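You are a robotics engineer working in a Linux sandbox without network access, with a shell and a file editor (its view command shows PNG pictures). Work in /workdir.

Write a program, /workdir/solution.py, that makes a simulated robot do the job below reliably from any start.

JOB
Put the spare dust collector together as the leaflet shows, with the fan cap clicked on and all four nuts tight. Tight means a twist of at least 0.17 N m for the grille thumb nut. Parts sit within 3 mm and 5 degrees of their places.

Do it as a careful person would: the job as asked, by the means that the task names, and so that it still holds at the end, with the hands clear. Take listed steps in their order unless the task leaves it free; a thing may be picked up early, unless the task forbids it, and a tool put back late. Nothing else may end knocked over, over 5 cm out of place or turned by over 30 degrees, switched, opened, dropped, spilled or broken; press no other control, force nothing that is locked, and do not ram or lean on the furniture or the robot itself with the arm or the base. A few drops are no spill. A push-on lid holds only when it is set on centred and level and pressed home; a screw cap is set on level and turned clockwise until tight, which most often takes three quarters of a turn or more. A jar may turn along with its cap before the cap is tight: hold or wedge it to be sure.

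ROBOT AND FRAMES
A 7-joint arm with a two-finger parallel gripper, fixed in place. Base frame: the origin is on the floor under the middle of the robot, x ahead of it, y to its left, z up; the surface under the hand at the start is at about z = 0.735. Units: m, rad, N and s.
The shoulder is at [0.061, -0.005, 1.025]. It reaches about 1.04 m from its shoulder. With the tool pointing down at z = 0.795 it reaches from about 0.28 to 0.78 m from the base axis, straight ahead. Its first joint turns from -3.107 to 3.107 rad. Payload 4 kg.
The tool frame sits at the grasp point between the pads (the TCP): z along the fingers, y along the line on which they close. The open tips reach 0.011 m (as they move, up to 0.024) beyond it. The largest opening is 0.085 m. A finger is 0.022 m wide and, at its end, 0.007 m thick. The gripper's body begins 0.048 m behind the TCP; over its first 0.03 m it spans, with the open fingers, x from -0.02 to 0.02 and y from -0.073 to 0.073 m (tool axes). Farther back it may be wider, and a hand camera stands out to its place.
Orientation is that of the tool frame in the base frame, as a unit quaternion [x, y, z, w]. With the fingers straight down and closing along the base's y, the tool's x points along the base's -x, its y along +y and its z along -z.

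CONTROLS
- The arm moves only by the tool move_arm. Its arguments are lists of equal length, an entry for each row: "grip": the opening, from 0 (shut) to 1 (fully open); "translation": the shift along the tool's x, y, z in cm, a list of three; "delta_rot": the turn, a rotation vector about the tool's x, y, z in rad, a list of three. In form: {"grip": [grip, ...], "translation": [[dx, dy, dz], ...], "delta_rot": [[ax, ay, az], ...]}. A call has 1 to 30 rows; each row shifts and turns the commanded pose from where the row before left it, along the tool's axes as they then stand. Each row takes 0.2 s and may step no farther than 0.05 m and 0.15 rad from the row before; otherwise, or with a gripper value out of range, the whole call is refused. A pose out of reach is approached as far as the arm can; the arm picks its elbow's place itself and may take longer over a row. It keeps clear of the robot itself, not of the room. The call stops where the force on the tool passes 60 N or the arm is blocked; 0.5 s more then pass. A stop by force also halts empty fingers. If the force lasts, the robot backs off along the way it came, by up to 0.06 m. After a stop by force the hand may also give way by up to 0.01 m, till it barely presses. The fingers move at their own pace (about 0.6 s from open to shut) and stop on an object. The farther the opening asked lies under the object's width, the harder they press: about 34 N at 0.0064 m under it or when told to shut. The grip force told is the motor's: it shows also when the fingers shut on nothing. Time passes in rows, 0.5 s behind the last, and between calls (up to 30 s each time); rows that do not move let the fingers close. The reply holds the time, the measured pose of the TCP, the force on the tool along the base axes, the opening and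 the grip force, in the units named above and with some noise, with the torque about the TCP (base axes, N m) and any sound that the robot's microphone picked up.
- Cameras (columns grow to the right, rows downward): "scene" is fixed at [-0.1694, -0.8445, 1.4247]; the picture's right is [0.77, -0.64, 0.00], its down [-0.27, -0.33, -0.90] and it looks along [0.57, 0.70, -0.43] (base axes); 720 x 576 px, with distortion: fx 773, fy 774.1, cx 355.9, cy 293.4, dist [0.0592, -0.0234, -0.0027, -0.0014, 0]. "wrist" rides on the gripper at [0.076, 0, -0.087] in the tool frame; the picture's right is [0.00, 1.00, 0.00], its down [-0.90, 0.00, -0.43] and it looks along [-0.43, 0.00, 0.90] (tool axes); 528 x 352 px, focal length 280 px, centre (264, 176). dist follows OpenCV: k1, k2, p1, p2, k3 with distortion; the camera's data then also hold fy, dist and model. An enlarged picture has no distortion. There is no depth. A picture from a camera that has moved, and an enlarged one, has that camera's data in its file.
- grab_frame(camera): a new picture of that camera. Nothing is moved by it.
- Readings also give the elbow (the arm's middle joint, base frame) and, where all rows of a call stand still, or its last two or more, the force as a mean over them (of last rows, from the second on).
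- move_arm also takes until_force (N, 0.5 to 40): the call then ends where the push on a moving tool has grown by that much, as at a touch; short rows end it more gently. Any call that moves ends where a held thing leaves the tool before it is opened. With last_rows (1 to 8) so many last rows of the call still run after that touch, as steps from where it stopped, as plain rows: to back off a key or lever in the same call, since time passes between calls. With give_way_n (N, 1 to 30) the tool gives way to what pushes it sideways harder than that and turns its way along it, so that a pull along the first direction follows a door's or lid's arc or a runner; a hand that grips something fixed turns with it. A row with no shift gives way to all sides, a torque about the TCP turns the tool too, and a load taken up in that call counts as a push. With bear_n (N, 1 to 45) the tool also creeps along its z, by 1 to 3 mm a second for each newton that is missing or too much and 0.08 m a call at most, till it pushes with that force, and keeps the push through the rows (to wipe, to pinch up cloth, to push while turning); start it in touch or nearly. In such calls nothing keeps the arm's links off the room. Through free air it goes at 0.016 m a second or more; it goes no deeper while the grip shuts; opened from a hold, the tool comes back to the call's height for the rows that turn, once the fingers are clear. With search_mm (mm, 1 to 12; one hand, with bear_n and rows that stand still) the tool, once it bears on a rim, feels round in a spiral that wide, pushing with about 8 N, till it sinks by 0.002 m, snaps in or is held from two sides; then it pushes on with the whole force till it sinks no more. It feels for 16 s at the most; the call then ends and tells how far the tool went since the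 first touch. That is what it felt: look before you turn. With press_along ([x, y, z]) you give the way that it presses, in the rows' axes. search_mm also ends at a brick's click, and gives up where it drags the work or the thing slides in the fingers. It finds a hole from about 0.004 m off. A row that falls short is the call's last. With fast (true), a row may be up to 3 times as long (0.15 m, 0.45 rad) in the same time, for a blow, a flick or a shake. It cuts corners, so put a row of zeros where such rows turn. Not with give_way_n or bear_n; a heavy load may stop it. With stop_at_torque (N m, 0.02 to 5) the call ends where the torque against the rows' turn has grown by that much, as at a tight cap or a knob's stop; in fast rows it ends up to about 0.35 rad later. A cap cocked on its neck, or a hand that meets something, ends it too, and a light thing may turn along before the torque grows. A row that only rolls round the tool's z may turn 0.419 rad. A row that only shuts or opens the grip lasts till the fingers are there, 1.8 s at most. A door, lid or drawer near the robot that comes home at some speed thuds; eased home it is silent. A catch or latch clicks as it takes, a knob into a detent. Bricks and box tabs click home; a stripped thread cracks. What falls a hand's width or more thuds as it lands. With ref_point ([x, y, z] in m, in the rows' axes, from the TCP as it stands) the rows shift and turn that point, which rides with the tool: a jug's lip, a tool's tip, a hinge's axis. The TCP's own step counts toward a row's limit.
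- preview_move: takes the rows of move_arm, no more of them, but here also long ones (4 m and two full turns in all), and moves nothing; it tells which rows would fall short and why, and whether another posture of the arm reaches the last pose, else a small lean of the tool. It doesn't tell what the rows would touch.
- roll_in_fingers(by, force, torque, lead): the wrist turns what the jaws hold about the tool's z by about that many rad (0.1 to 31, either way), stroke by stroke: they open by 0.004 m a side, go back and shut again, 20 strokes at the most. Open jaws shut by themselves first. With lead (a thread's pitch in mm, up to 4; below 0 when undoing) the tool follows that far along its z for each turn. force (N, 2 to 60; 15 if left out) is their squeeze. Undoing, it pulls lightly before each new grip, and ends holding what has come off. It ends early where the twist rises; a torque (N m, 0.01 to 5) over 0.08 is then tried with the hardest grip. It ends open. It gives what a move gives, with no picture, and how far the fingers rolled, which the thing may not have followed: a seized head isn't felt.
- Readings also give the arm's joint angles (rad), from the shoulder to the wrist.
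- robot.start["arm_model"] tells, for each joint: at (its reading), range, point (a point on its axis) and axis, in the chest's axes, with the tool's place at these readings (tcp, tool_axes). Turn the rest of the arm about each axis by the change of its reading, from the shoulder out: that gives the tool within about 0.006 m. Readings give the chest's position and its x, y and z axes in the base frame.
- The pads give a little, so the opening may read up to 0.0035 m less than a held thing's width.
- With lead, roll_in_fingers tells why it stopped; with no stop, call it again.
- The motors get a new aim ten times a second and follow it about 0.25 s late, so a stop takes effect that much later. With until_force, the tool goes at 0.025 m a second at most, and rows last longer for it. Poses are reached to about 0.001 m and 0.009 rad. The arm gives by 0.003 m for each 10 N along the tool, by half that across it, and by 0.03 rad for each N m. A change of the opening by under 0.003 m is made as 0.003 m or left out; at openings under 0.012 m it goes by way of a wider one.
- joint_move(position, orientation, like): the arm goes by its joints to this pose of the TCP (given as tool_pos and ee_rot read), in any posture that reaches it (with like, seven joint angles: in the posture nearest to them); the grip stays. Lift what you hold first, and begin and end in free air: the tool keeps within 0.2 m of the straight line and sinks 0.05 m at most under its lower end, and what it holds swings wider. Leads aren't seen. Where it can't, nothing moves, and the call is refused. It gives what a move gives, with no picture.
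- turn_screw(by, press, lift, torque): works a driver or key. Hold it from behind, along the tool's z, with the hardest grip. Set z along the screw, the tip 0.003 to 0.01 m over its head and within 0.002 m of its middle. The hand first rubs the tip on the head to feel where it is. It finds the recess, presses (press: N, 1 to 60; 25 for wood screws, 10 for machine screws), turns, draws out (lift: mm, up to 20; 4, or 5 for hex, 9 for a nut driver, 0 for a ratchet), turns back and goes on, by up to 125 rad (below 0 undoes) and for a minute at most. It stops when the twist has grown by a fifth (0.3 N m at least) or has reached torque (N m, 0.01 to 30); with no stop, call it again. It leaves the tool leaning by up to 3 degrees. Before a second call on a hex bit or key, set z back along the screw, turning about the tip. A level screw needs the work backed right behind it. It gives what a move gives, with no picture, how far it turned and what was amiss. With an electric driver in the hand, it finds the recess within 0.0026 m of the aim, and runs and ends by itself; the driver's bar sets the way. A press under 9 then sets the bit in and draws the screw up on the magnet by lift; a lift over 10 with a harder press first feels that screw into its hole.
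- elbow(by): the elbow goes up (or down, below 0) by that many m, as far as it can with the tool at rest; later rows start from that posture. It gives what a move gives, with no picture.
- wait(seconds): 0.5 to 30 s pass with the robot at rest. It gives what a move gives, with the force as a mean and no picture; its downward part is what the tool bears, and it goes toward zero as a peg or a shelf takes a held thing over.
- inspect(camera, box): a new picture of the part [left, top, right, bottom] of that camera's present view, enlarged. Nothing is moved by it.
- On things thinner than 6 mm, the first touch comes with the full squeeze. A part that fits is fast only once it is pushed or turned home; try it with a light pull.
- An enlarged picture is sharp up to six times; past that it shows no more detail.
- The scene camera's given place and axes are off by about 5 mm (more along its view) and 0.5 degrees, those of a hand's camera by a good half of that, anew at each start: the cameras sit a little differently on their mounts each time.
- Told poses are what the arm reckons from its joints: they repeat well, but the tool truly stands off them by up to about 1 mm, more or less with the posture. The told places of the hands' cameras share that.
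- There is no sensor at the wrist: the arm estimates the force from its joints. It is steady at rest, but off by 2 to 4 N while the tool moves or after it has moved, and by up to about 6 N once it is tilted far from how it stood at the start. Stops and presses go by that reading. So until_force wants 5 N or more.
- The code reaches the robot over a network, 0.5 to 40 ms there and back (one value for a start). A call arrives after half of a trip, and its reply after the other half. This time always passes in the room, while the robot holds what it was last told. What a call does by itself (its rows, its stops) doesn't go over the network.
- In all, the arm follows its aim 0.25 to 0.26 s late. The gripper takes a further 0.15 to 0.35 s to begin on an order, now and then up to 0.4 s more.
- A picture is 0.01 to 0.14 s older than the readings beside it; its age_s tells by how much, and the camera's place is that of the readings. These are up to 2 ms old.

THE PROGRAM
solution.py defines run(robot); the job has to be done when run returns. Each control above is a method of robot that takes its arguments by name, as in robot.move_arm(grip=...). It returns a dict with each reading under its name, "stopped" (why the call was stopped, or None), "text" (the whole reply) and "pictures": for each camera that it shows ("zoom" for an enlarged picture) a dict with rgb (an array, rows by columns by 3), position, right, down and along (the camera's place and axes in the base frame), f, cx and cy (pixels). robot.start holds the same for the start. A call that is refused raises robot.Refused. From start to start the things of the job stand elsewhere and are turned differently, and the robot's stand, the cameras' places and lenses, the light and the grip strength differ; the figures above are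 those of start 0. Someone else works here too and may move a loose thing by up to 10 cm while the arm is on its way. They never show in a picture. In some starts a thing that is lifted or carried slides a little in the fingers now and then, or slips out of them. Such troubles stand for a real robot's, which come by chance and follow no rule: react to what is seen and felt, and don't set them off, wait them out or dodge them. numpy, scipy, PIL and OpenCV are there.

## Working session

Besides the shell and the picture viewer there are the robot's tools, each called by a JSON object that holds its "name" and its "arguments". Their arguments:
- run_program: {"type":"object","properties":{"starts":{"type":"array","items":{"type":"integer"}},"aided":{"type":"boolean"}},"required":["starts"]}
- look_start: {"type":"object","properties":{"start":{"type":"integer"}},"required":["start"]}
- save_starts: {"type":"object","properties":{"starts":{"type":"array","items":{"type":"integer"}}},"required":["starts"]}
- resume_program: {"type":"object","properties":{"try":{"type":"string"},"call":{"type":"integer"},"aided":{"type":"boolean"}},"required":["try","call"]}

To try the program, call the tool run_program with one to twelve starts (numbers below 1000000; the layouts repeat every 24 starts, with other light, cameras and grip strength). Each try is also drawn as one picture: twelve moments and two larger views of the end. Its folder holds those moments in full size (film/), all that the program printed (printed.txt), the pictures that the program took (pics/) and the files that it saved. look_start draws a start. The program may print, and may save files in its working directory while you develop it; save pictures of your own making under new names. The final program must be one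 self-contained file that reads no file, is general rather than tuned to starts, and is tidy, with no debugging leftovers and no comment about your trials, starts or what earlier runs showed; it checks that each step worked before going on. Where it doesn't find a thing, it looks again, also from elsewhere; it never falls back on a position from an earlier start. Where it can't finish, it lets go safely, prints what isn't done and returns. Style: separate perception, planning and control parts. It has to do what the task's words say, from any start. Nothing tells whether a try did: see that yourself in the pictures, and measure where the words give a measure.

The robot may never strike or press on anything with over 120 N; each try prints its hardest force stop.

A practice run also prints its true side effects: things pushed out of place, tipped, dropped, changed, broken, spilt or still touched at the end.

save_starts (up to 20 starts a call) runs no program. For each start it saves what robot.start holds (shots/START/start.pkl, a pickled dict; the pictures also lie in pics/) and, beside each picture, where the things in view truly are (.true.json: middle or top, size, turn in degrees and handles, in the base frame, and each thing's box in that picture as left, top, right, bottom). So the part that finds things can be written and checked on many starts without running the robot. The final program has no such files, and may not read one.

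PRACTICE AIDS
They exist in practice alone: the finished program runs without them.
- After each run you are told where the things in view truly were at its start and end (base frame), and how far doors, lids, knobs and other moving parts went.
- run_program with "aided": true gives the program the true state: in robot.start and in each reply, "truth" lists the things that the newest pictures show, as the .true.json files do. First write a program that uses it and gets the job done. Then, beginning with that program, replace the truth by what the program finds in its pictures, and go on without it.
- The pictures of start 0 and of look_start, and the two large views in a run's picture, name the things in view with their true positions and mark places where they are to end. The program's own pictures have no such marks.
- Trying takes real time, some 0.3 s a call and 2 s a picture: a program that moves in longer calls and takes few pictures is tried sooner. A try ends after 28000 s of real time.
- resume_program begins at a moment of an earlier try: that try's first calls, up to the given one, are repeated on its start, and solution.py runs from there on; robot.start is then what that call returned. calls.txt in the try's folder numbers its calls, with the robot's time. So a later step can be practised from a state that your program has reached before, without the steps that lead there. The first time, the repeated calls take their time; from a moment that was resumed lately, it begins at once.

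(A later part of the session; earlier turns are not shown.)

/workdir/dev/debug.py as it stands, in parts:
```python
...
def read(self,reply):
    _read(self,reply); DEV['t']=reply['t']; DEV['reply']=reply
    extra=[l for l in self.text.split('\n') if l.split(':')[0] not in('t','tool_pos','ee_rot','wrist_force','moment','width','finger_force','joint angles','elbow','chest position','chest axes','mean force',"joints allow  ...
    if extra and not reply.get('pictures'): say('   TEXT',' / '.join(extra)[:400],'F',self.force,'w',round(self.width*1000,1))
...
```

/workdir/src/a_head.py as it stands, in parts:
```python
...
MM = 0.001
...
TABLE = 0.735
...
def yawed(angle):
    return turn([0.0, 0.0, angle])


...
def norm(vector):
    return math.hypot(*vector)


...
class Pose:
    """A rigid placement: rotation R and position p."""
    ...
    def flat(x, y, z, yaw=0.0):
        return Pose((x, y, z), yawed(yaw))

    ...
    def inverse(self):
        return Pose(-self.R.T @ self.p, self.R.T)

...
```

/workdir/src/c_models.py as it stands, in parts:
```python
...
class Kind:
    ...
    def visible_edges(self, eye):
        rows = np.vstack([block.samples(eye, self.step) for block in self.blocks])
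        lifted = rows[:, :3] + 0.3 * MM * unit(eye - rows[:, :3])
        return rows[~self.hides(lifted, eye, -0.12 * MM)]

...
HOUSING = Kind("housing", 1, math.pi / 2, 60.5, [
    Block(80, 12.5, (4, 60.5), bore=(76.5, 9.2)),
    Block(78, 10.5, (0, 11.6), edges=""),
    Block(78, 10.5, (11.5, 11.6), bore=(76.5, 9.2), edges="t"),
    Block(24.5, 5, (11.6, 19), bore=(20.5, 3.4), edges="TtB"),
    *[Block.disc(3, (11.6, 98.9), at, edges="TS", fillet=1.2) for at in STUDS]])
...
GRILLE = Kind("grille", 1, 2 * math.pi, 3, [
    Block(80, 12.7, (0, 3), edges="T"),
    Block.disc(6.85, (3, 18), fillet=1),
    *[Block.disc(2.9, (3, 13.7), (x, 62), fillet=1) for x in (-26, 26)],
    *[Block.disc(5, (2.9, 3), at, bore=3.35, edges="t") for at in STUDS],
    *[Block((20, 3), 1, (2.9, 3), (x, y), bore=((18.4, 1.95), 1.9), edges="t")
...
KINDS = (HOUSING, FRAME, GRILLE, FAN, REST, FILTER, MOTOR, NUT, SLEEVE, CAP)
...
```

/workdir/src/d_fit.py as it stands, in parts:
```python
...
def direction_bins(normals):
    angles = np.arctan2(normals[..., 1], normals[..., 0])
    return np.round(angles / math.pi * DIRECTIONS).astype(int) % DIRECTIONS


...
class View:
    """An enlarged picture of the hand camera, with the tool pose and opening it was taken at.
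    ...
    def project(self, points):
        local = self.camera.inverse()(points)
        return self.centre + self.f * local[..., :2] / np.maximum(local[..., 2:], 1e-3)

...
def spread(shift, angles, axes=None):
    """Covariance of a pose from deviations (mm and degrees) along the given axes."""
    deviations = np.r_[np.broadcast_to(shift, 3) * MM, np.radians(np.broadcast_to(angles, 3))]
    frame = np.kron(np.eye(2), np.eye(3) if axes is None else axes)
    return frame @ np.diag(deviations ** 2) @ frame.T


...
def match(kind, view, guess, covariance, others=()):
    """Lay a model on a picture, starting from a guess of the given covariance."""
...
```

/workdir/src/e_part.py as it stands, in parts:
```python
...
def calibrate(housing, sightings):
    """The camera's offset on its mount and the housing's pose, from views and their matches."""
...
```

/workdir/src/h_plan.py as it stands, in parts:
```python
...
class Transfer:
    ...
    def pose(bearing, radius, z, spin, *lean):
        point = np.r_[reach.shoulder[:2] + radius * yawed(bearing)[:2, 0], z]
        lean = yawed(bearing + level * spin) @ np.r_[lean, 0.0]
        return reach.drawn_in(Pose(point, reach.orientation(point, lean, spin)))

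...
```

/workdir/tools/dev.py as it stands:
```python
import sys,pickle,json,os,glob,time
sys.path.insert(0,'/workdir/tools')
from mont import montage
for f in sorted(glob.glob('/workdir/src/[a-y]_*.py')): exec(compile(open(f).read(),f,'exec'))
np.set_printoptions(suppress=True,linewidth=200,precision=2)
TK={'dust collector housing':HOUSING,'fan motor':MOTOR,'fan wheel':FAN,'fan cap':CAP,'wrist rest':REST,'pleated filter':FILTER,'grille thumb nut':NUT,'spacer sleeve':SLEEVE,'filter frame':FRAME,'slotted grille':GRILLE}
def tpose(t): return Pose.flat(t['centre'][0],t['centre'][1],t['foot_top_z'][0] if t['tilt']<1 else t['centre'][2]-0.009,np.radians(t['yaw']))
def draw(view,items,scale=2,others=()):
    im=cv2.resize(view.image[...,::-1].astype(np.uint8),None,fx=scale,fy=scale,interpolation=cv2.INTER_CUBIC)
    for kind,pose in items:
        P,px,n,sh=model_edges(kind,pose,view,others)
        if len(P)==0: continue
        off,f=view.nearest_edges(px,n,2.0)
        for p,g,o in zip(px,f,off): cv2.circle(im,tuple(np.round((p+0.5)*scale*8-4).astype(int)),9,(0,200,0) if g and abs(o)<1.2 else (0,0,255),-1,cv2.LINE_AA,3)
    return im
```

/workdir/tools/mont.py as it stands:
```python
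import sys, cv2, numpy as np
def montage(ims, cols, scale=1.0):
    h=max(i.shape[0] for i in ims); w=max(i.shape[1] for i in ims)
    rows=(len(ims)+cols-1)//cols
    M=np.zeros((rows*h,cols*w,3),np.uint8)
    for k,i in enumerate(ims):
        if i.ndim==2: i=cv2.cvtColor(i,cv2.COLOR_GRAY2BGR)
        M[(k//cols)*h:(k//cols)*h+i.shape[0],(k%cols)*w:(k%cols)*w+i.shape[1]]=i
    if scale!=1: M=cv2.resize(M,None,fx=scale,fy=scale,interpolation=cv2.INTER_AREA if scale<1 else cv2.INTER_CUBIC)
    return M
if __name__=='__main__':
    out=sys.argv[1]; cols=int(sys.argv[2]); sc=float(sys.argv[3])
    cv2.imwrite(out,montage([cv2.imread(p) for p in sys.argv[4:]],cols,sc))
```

View /workdir/view/a.png

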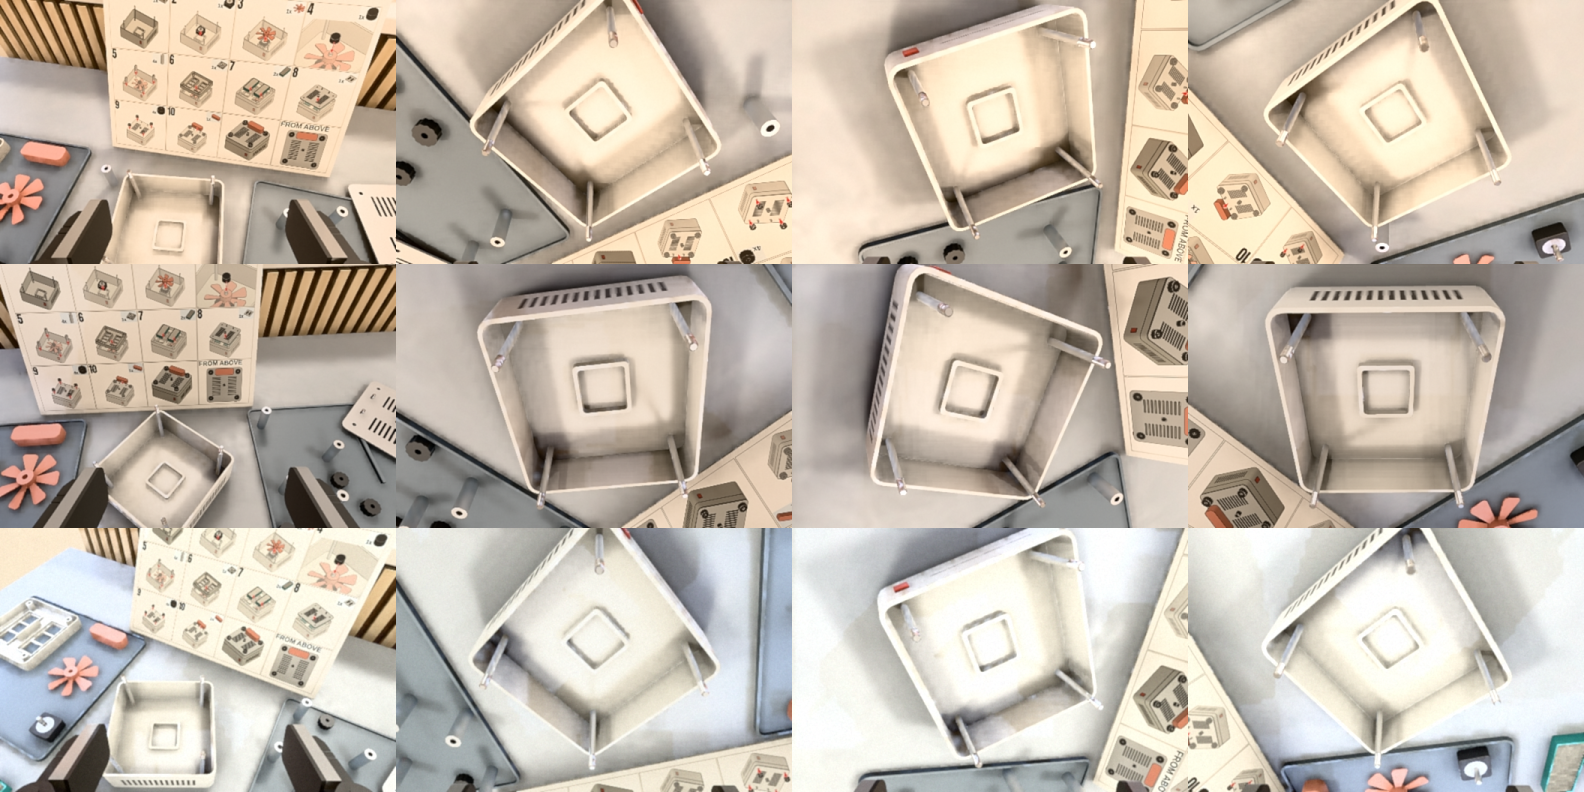

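```bash
cd /workdir && cat > src/f_find.py <<'EOF'


def ground_point(view, pixel, height):
    ray = view.camera.R @ np.r_[(np.asarray(pixel) - view.centre) / view.f, 1.0]
    return view.camera.p + ray * (height - view.camera.p[2]) / min(ray[2], -0.5 * norm(ray))


def proposals(kind, view, ground, limit):
    """Poses at which the edges of a kind's upper face fit the picture, best first."""
    height = ground + kind.face
    centre = ground_point(view, view.size / 2, height)
    plane = Pose(centre, yawed(math.atan2(view.camera.R[1, 0], view.camera.R[0, 0])) @ np.diag([1, -1, -1]))
    pixel = norm(centre - view.camera.p) / view.f
    cell = max(pixel, min(kind.radius / 20, 2.5 * MM))
    outline = plane.inverse()([ground_point(view, view.size * corner, height)
                               for corner in ((0, 0), (1, 0), (1, 1), (0, 1))])[:, :2]
    pad = math.ceil(kind.radius / cell) + 1
    low = np.maximum(outline.min(0), -0.35) - pad * cell
    size = ((np.minimum(outline.max(0), 0.35) + pad * cell - low) / cell).astype(int)
    grid = np.stack([*np.meshgrid(*(low[k] + cell * np.arange(size[k]) for k in (0, 1))),
                     np.zeros(size[::-1])], -1)
    pixels = view.project(plane(grid)).astype(np.float32)
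    nearness = []
    for distances in view.distances:
        near = np.exp(-(distances * pixel / (1.3 * cell)) ** 2).astype(np.float32)
        near -= 0.6 * cv2.blur(near, (int(12 * cell / pixel),) * 2)
        nearness.append(cv2.remap(near, pixels, None, cv2.INTER_LINEAR, borderValue=0.2))

    rows = kind.visible_edges(np.array([0.0, 0.0, 0.4]))
    rows = rows[np.abs(rows[:, 2] - kind.face) < 6 * MM]
    rows = rows[np.random.default_rng(0).permutation(len(rows))[:72]]
    yaws = np.arange(0, max(kind.period, 1e-3), 2 * cell / kind.radius)
    best = np.full(size[::-1] - 2 * pad, -np.inf, np.float32)
    best_yaw = np.zeros_like(best)
    for yaw in yaws:
        rotation = (plane.R.T @ yawed(yaw))[:2]
        offsets = pad + np.round(rows[:, :3] @ rotation.T / cell).astype(int)
        score = np.zeros_like(best)
        for (x, y), k in zip(offsets, direction_bins((rows[:, 3:6] @ rotation.T)[:, ::-1] * (-1, 1))):
            score += nearness[k][y:y + best.shape[0], x:x + best.shape[1]]
        best_yaw[score > best] = yaw
        best = np.maximum(best, score)
    best /= len(rows)
    poses = []
    while len(poses) < limit and best.max() > 0.33:
        y, x = np.unravel_index(best.argmax(), best.shape)
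        poses.append(Pose.flat(*plane(grid[y + pad, x + pad])[:2], ground, best_yaw[y, x]))
        cv2.circle(best, (int(x), int(y)), int(0.7 * kind.half.min() / cell), 0, -1)
    return poses
EOF
cat > tools/t_det.py <<'EOF'
exec(open('/workdir/tools/dev.py').read())
for f in sys.argv[1:]:
    D=pickle.load(open(f,'rb'))
    H0=tpose([t for t in D['truth'] if 'housing' in t['name']][0])
    S=[]
    for e in D['log']:
        if e['tag']=='calib':
            v=View(e['pic'],Pose(),e['width']); m=match(HOUSING,v,H0,spread(5,1.5)); m=match(HOUSING,v,m.pose,spread(2,1)); S.append((v,m))
    mount,H=calibrate(H0,S); print(f,'mount',mount.p*1000)
    T={}
    for e in D['log']:
        for t in e['truth']:
            if t['name'] in TK: T[(t['name'],tuple(t['centre']))]=t
    T=list(T.values()); res={}; t0=time.time(); tp=0
    for n,e in enumerate([e for e in D['log'] if e['tag']=='survey']):
        v=View(e['pic'],mount,e['width'])
        for kind in KINDS:
            t1=time.time(); P=proposals(kind,v,TABLE+(0.007 if kind is GRILLE else 0.002),kind.count+4 if kind.radius<0.02 else kind.count+1); tp+=time.time()-t1
            for rank,p in enumerate(P):
                m=match(kind,v,p,spread((2,2,5 if kind is GRILLE else 2.5),(2,2,3)))
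                d=[norm((tpose(t).p-m.pose.p)[:2]) if TK[t['name']] is kind else 9 for t in T]; i=int(np.argmin(d))
                if d[i]<0.006: res.setdefault(kind.name,{}).setdefault(i,[]).append(f'{m.support:.2f}/{m.share:.1f}r{rank}')
                elif m.support>0.55:
                    o=min(T,key=lambda t:norm((tpose(t).p-m.pose.p)[:2])-TK[t['name']].radius)
                    inside=norm((tpose(o).p-m.pose.p)[:2])<TK[o['name']].radius+0.008
                    res.setdefault(kind.name,{}).setdefault('F',[]).append(f'{m.support:.2f}:'+(o['name'][-5:] if inside else f'({m.pose.p[0]:.2f},{m.pose.p[1]:.2f})'))
    print('time',time.time()-t0,tp)
    for kind in KINDS:
        r=res.get(kind.name,{})
        print(' ',kind.name,[' '.join(r.get(i,['MISSED'])) for i,t in enumerate(T) if TK[t['name']] is kind],'FALSE',' '.join(sorted(r.get('F',[]),reverse=True)[:7]))
EOF
(python3 tools/t_det.py runs/016_start48/log.pkl runs/008_start28/log.pkl > /tmp/a.txt & python3 tools/t_det.py runs/016_start57/log.pkl runs/016_start68/log.pkl > /tmp/b.txt; wait); cat /tmp/a.txt /tmp/b.txt
```

```text
runs/016_start48/log.pkl mount [-0.51  1.21 -3.31]
time 18.055996417999268 7.486613512039185
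  housing ['MISSED'] FALSE 
  filter frame ['0.87/1.0r0'] FALSE 
  grille ['0.91/0.7r0'] FALSE 
  fan wheel ['0.89/0.8r0'] FALSE 
  wrist rest ['MISSED'] FALSE 0.72:ilter 0.72:frame 0.70:frame 0.60:using 0.59:using 0.59:(1.01,-0.43) 0.58:(0.99,-0.48)
  filter ['0.92/1.0r0', '0.87/0.6r2 0.92/0.8r1'] FALSE 0.90:ilter 0.72:ilter 0.67:ilter
  motor ['0.94/0.6r0 0.95/1.0r0'] FALSE 0.60:ilter 0.59:ilter
  thumb nut ['0.75/1.0r2', '0.79/1.0r1', '0.80/1.0r0'] FALSE 0.76:(0.50,-0.22)
  spacer sleeve ['0.86/1.0r1 0.96/1.0r1', '0.94/1.0r0 0.66/1.0r0', 'MISSED', 'MISSED'] FALSE 1.00:leeve 0.57:frame 0.55:(0.98,0.04)
  fan cap ['0.84/1.0r0 0.64/1.0r0'] FALSE 1.00:leeve 1.00: rest 0.97:leeve 0.96:leeve 0.86:(0.54,-0.80) 0.79:(0.85,-0.04) 0.72:(0.89,0.23)
runs/008_start28/log.pkl mount [-1.99 -0.45 -4.67]
time 18.838059663772583 7.320421457290649
  housing ['0.89/0.7r0'] FALSE 
  filter frame ['0.61/0.6r0 0.93/0.6r0 0.97/0.7r0'] FALSE 
  grille ['0.97/1.0r0'] FALSE 
  fan wheel ['0.88/0.5r0 0.87/0.5r0 0.90/1.0r0'] FALSE 
  wrist rest ['0.98/1.0r0'] FALSE 0.84:(0.50,-0.38) 0.77:frame 0.72:ilter 0.72:(0.85,0.17) 0.69:frame 0.67:(0.65,-0.45) 0.64:frame
  filter ['0.93/0.9r0 0.97/1.0r0', '0.93/1.0r0 0.96/1.0r0'] FALSE 0.78:ilter 0.75:ilter 0.74:ilter 0.73:frame 0.66:ilter 0.66:(0.72,-0.65) 0.65:frame
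  motor ['0.81/1.0r0 0.81/0.6r0'] FALSE 0.66:ilter 0.57:frame
  thumb nut ['0.84/1.0r0 0.78/1.0r0', '0.91/0.8r1 0.90/1.0r1', '0.87/1.0r1'] FALSE 0.92:(0.54,-0.06) 0.89:(0.54,-0.06)
  spacer sleeve ['0.78/1.0r0', '0.91/1.0r0 0.65/1.0r1', '0.78/1.0r1', '0.91/1.0r1 0.81/1.0r0'] FALSE 
  fan cap ['1.00/1.0r0'] FALSE 0.80:leeve 0.79:motor 0.72:frame 0.70:(0.55,-0.05) 0.68:(1.04,0.76) 0.67:leeve 0.67:(0.47,-0.67)
runs/016_start57/log.pkl mount [ 0.97  0.13 -0.91]
time 17.334046840667725 6.653062343597412
  housing ['0.79/0.8r0 0.93/0.7r0'] FALSE 
  filter frame ['0.97/0.8r0'] FALSE 
  grille ['0.98/0.9r0'] FALSE 
  fan wheel ['0.88/0.8r0 0.88/1.0r0'] FALSE 
  wrist rest ['0.96/1.0r0'] FALSE 0.72:ilter 0.72:frame 0.72:(0.65,-0.17) 0.70:(0.45,-0.62) 0.67:(0.90,-0.08) 0.67:(0.90,-0.08) 0.66:ilter
  filter ['0.87/1.0r0', '0.97/1.0r0 0.76/1.0r1'] FALSE 0.70:ilter 0.66:frame 0.58:(0.20,0.37) 0.56:ilter 0.55:(0.90,-0.09)
  motor ['0.88/1.0r0'] FALSE 0.67:ilter 0.60:frame
  thumb nut ['0.90/1.0r0 0.87/1.0r0', '0.79/1.0r1 0.77/1.0r1', '0.88/0.6r3'] FALSE 0.79:(0.57,-0.27)
  spacer sleeve ['0.83/1.0r2', 'MISSED', 'MISSED', '0.92/1.0r0 0.75/1.0r0'] FALSE 0.99:leeve 0.72:(0.88,-0.14)
  fan cap ['0.97/1.0r0 0.96/1.0r0'] FALSE 1.00:leeve 1.00:frame 0.94:leeve 0.74:leeve 0.63:rille 0.61:motor 0.58:(0.68,-0.25)
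runs/016_start68/log.pkl mount [ 0.85  2.51 -4.05]
time 18.48117685317993 7.8211212158203125
  housing ['0.90/0.7r0'] FALSE 
  filter frame ['0.74/0.9r0'] FALSE 
  grille ['0.79/0.8r0 0.82/0.9r0'] FALSE 
  fan wheel ['0.89/1.0r0'] FALSE 
  wrist rest ['0.96/1.0r0'] FALSE 0.72:ilter 0.71:frame 0.71:(0.86,0.24) 0.69:(0.66,-0.82) 0.67:(0.85,-0.28) 0.67:(0.26,-0.28) 0.65:ilter
  filter ['0.87/1.0r0', '0.91/1.0r0'] FALSE 0.74:(0.45,-0.47) 0.73:ilter 0.70:ilter 0.65:(0.56,-0.32) 0.60:ilter 0.59:(0.36,-0.52) 0.58:frame
  motor ['0.91/0.6r0 0.71/1.0r0'] FALSE 0.57:ilter
  thumb nut ['0.78/1.0r0', '0.91/0.5r2 0.73/0.8r0', '0.75/1.0r0'] FALSE 0.65:(0.55,0.05)
  spacer sleeve ['0.59/0.8r1', 'MISSED', '0.57/1.0r0', '0.83/1.0r0 0.78/1.0r0'] FALSE 
  fan cap ['1.00/1.0r0'] FALSE 1.00:(0.78,0.15) 0.97:(0.67,0.16) 0.88:leeve 0.67:motor 0.63:motor 0.62:frame 0.61:(0.54,-0.75)
```

```bash
cd /workdir && wc -l src/*.py dev/*.py tools/*.py && cat tools/build.sh && cat src/a_head.py src/b_shapes.py
```

```text
  100 src/a_head.py
  188 src/b_shapes.py
  116 src/c_models.py
  204 src/d_fit.py
   54 src/e_part.py
   62 src/explore_lib.py
   49 src/f_find.py
   79 src/g_reach.py
  185 src/h_plan.py
   95 src/k_arm.py
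  150 src/m_hand.py
   44 dev/collect.py
   18 dev/collect2.py
   65 dev/debug.py
   65 dev/phys1.py
   44 dev/phys2.py
   15 tools/dev.py
  100 tools/fitdims.py
   13 tools/mont.py
   26 tools/t_cal.py
   30 tools/t_det.py
   28 tools/t_plan.py
 1730 total
#!/bin/bash
# usage: build.sh [extra dev file]
cd /workdir; cat src/[a-y]_*.py "$@" > solution.py; python3 -m py_compile solution.py && wc -l solution.py
"""Assembles the spare dust collector in the order of its leaflet.

Sections: geometry, part models, perception, planning, control, the job.
Lengths are in metres unless they are multiplied by MM; angles are in radians.
"""
import itertools
import math

import cv2
import numpy as np
from scipy.optimize import least_squares
from scipy.spatial.transform import Rotation

MM = 0.001
UP = np.array([0.0, 0.0, 1.0])
TABLE = 0.735


# =============================================================================
# Geometry
# =============================================================================

def turn(vector):
    """Rotation matrix of a rotation vector."""
    return cv2.Rodrigues(np.asarray(vector, float))[0]


def turn_of(matrix):
    """Rotation vector of a rotation matrix."""
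    return Rotation.from_matrix(matrix).as_rotvec()


def yawed(angle):
    return turn([0.0, 0.0, angle])


def unit(vectors):
    vectors = np.asarray(vectors, float)
    return vectors / np.maximum(np.linalg.norm(vectors, axis=-1, keepdims=True), 1e-12)


def norm(vector):
    return math.hypot(*vector)


def wrap(angle, period=2 * math.pi):
    return (angle + period / 2) % period - period / 2


def turn_between(a, b):
    """The smallest rotation that takes direction a to direction b."""
    axis = np.cross(a, b)
    if norm(axis) < 1e-9 and np.dot(a, b) < 0:
        return turn(math.pi * unit(np.cross(a, [0.6, 0.8, 0.0])))
    return turn(unit(axis) * math.atan2(norm(axis), np.dot(a, b)))


class Pose:
    """A rigid placement: rotation R and position p."""

    def __init__(self, p=(0.0, 0.0, 0.0), R=None):
        self.p = np.array(p, float)
        self.R = np.eye(3) if R is None else np.array(R, float)

    @staticmethod
    def flat(x, y, z, yaw=0.0):
        return Pose((x, y, z), yawed(yaw))

    def __matmul__(self, other):
        return Pose(self.p + self.R @ other.p, self.R @ other.R)

    def __call__(self, points):
        return np.asarray(points) @ self.R.T + self.p

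    def inverse(self):
        return Pose(-self.R.T @ self.p, self.R.T)

    def shifted(self, shift):
        return Pose(self.p + shift, self.R)

    def raised(self, height):
        return self.shifted(height * UP)

    def turned(self, vector, about=None):
        """Turned by a rotation vector about a point, both in the outer frame."""
        about = self.p if about is None else np.asarray(about)
        rotation = turn(vector)
        return Pose(about + rotation @ (self.p - about), rotation @ self.R)

    def toward(self, other, share):
        return Pose(self.p + share * (other.p - self.p),
                    self.R @ turn(share * turn_of(self.R.T @ other.R)))

    @property
    def yaw(self):
        return math.atan2(self.R[1, 0] - self.R[0, 1], self.R[0, 0] + self.R[1, 1])

    @property
    def tilt(self):
        return math.acos(min(1.0, max(-1.0, self.R[2, 2])))


# =============================================================================
# Part models
# =============================================================================

class Block:
    """An upright prism on a rounded rectangle, solid or with a bore (sizes in mm).

    `edges` names the edges that show in pictures: T top, t top of the bore, B bottom,
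    b bottom of the bore, S upright outline. `fillet` rounds the top edge.
    """

    def __init__(self, half, radius, heights, at=(0, 0), bore=None, edges="TtBS", fillet=0.0,
                 lobes=None, place=None):
        self.half = np.broadcast_to(np.array(half, float), 2) * MM
        self.radius = radius * MM
        self.low, self.high = heights[0] * MM, heights[1] * MM
        self.bore = None if bore is None else (
            np.broadcast_to(np.array(bore[0], float), 2) * MM, bore[1] * MM)
        self.edges, self.fillet, self.lobes = edges, fillet * MM, lobes
        self.place = place or Pose((at[0] * MM, at[1] * MM, 0.0))

    @staticmethod
    def disc(radius, heights, at=(0, 0), bore=None, **options):
        return Block(radius, radius, heights, at, bore and (bore, bore), **options)

    @staticmethod
    def outline(half, radius, step):
        """Points and outward normals round a rounded rectangle."""
        points, normals = [], []
        for k, sign in enumerate(((1, 1), (-1, 1), (-1, -1), (1, -1))):
            centre = (half - radius) * sign
            count = int(round(radius * math.pi / 2 / step + 0.25))
            if half.max() - radius < 1e-5:
                count = max(count, 5)
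            angles = (k + (np.arange(count) + 0.5) / max(count, 1)) * math.pi / 2
            arc = np.c_[np.cos(angles), np.sin(angles)]
            points.append(centre + radius * arc)
            normals.append(arc)
            out = np.array([(0, 1), (-1, 0), (0, -1), (1, 0)][k], float)
            length = 2 * (half - radius)[k % 2]
            count = int(round(length / step))
            run = (np.arange(count) + 0.5)[:, None] / max(count, 1) * length
            points.append(centre + radius * out + run * np.array([-out[1], out[0]]))
            normals.append(np.tile(out, (count, 1)))
        return np.vstack(points), np.vstack(normals)

    def rim(self, step):
        if self.lobes is None:
            return self.outline(self.half, self.radius, step)
        count, depth = self.lobes[0], self.lobes[1] * MM
        angles = np.arange(6 * count) * math.pi / (3 * count)
        radial = np.c_[np.cos(angles), np.sin(angles)]
        reach = self.radius - depth * (1 - np.cos(count * angles)) / 2
        slope = depth * count * np.sin(count * angles) / 2 / reach
        return radial * reach[:, None], unit(radial + slope[:, None] * radial[:, ::-1] * (-1, 1))

    def samples(self, eye, step):
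        """Edge points as seen from `eye`: rows of point, tangent and the way out of the solid."""
        eye = self.place.inverse()(eye)
        rows = []

        def ring(points, normals, height, upward, fillet=0.0):
            point = np.c_[points, np.full(len(points), height)]
            out = np.c_[normals, np.zeros(len(points))]
            tangent = np.cross(UP, out)
            if fillet:
                point -= fillet * (out + UP)
                side = unit(np.cross(tangent, point - eye))
                side *= np.sign(side @ UP + (side * out).sum(1))[:, None]
                point += fillet * side
                keep = (side[:, 2] > -0.05) & ((side * out).sum(1) > -0.05)
                rows.append(np.hstack([point, tangent, side])[keep])
            else:
                across = out if upward == 0 else out + upward * UP
                rows.append(np.hstack([point, tangent, across]))

        if "T" in self.edges:
            ring(*self.rim(step), self.high, 0, self.fillet)
        if "B" in self.edges:
            ring(*self.rim(step), self.low, -1)
        if self.bore is not None:
            points, normals = self.outline(*self.bore, step)
            if "t" in self.edges:
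                ring(points, -normals, self.high, 0)
            if "b" in self.edges:
                ring(points, -normals, self.low, 0)
        if "S" in self.edges:
            top = self.high - self.fillet
            count = max(2, int(round((top - self.low) / step)))
            heights = self.low + (np.arange(count) + 0.5) / count * (top - self.low)
            radius = self.radius - (0 if self.lobes is None else 0.15 * self.lobes[1] * MM)
            for sign in ((1, 1), (-1, 1), (-1, -1), (1, -1)):
                centre = (self.half - self.radius) * sign
                away = eye[:2] - centre
                if norm(away) < max(radius * 1.05, 0.12 * abs(eye[2] - top)):
                    continue
                for side in (-1, 1):
                    angle = math.atan2(away[1], away[0]) + side * math.acos(radius / norm(away))
                    out = np.array([math.cos(angle), math.sin(angle)])
                    if (out * sign).min() >= 0:
                        line = np.tile(np.r_[centre + radius * out, 0, UP, out, 0], (count, 1))
                        line[:, 2] = heights
                        rows.append(line)
        rows = np.vstack(rows) if rows else np.zeros((0, 9))
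        return np.hstack([self.place(rows[:, :3]), rows[:, 3:6] @ self.place.R.T,
                          rows[:, 6:] @ self.place.R.T])

    @staticmethod
    def depth(points, half, radius):
        """Signed distance of plane points from a rounded rectangle."""
        q = np.abs(points) - (half - radius)
        outside = np.hypot(np.maximum(q[..., 0], 0), np.maximum(q[..., 1], 0))
        return outside + np.minimum(np.maximum(q[..., 0], q[..., 1]), 0) - radius

    def distance(self, points):
        """Signed distance of points from the block."""
        points = self.place.inverse()(points)
        side = self.depth(points[:, :2], self.half, self.radius)
        if self.bore is not None:
            side = np.maximum(side, -self.depth(points[:, :2], *self.bore))
        upright = np.maximum(points[:, 2] - self.high, self.low - points[:, 2])
        outside = np.hypot(np.maximum(side, 0), np.maximum(upright, 0))
        return outside + np.minimum(np.maximum(side, upright), 0)

    def skin(self, step=5 * MM):
        """Points on the block's upright faces."""
        rim = self.rim(step)[0]
        heights = np.linspace(self.low, self.high, 1 + int((self.high - self.low) / step + 0.9))
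        return self.place(np.vstack([np.c_[rim, np.full(len(rim), z)] for z in heights]))

    def hides(self, points, eye, margin):
        """Which points lie behind the block; a margin grows it (or shrinks it, below 0)."""
        local = self.place.inverse()
        points, eye = local(points), local(eye)
        if margin < 0:
            margin -= 0.3 * self.fillet
        high = np.r_[self.half, self.high] + margin
        low = np.r_[-self.half, self.low] - margin
        ray = eye - points
        ray[np.abs(ray) < 1e-9] = 1e-9
        a, b = (low - points) / ray, (high - points) / ray
        enter = np.maximum(np.minimum(a, b).max(1), 0)
        leave = np.minimum(np.maximum(a, b).min(1), 1)
        hidden = enter < leave
        index = np.flatnonzero(hidden)
        if len(index):
            shares = enter[index, None] + (leave - enter)[index, None] * np.linspace(0.002, 0.998, 14)
            path = points[index, None, :2] + shares[..., None] * ray[index, None, :2]
            if self.lobes is not None and margin < 0:
                margin -= self.lobes[1] * MM
            inside = self.depth(path, self.half, self.radius) < margin
            if self.bore is not None:
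                inside &= self.depth(path, *self.bore) > -margin
            hidden[index] = inside.any(1)
        return hidden


class Blade(Block):
    """A flat blade that widens along its x from a root to a tip with rounded corners."""

    def __init__(self, root, tip, radius, thickness, place):
        super().__init__((tip[0], tip[1] + 1), 0, (-thickness / 2, thickness / 2), edges="TB",
                         place=place)
        self.root, self.tip = np.array(root) * MM, np.array(tip) * MM
        self.corner = radius * MM
        self.flank = unit([self.root[1] - self.tip[1], self.tip[0] - self.root[0]])

    def rim(self, step):
        along = np.array([self.flank[1], -self.flank[0]])
        centre_x = self.tip[0] - self.corner
        start = self.root - self.corner * self.flank
        centre = start + along * (centre_x - start[0]) / along[0]
        angles = np.array([0.25, 0.5, 0.75]) * math.atan2(self.flank[1], self.flank[0])
        arc = np.c_[np.cos(angles), np.sin(angles)]
        shares = np.linspace(0.1, 1, max(3, int(0.02 / step)))[:, None]
        points = np.vstack([start + shares * (centre - start) + self.corner * self.flank,
                            centre + self.corner * arc,
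                            [(self.tip[0], centre[1] * share) for share in (0.25, 0.75)]])
        normals = np.vstack([np.tile(self.flank, (len(shares), 1)), arc, [(1, 0), (1, 0)]])
        return np.vstack([points, points * (1, -1)]), np.vstack([normals, normals * (1, -1)])

    def depth(self, points, half, radius):
        folded = np.stack([points[..., 0], np.abs(points[..., 1])], -1)
        flank, end = (folded - self.root) @ self.flank, folded[..., 0] - self.tip[0]
        corner = 0.62 * (flank + end) + 0.3 * self.corner
        return np.maximum.reduce([flank, end, corner, self.root[0] - folded[..., 0]])
```

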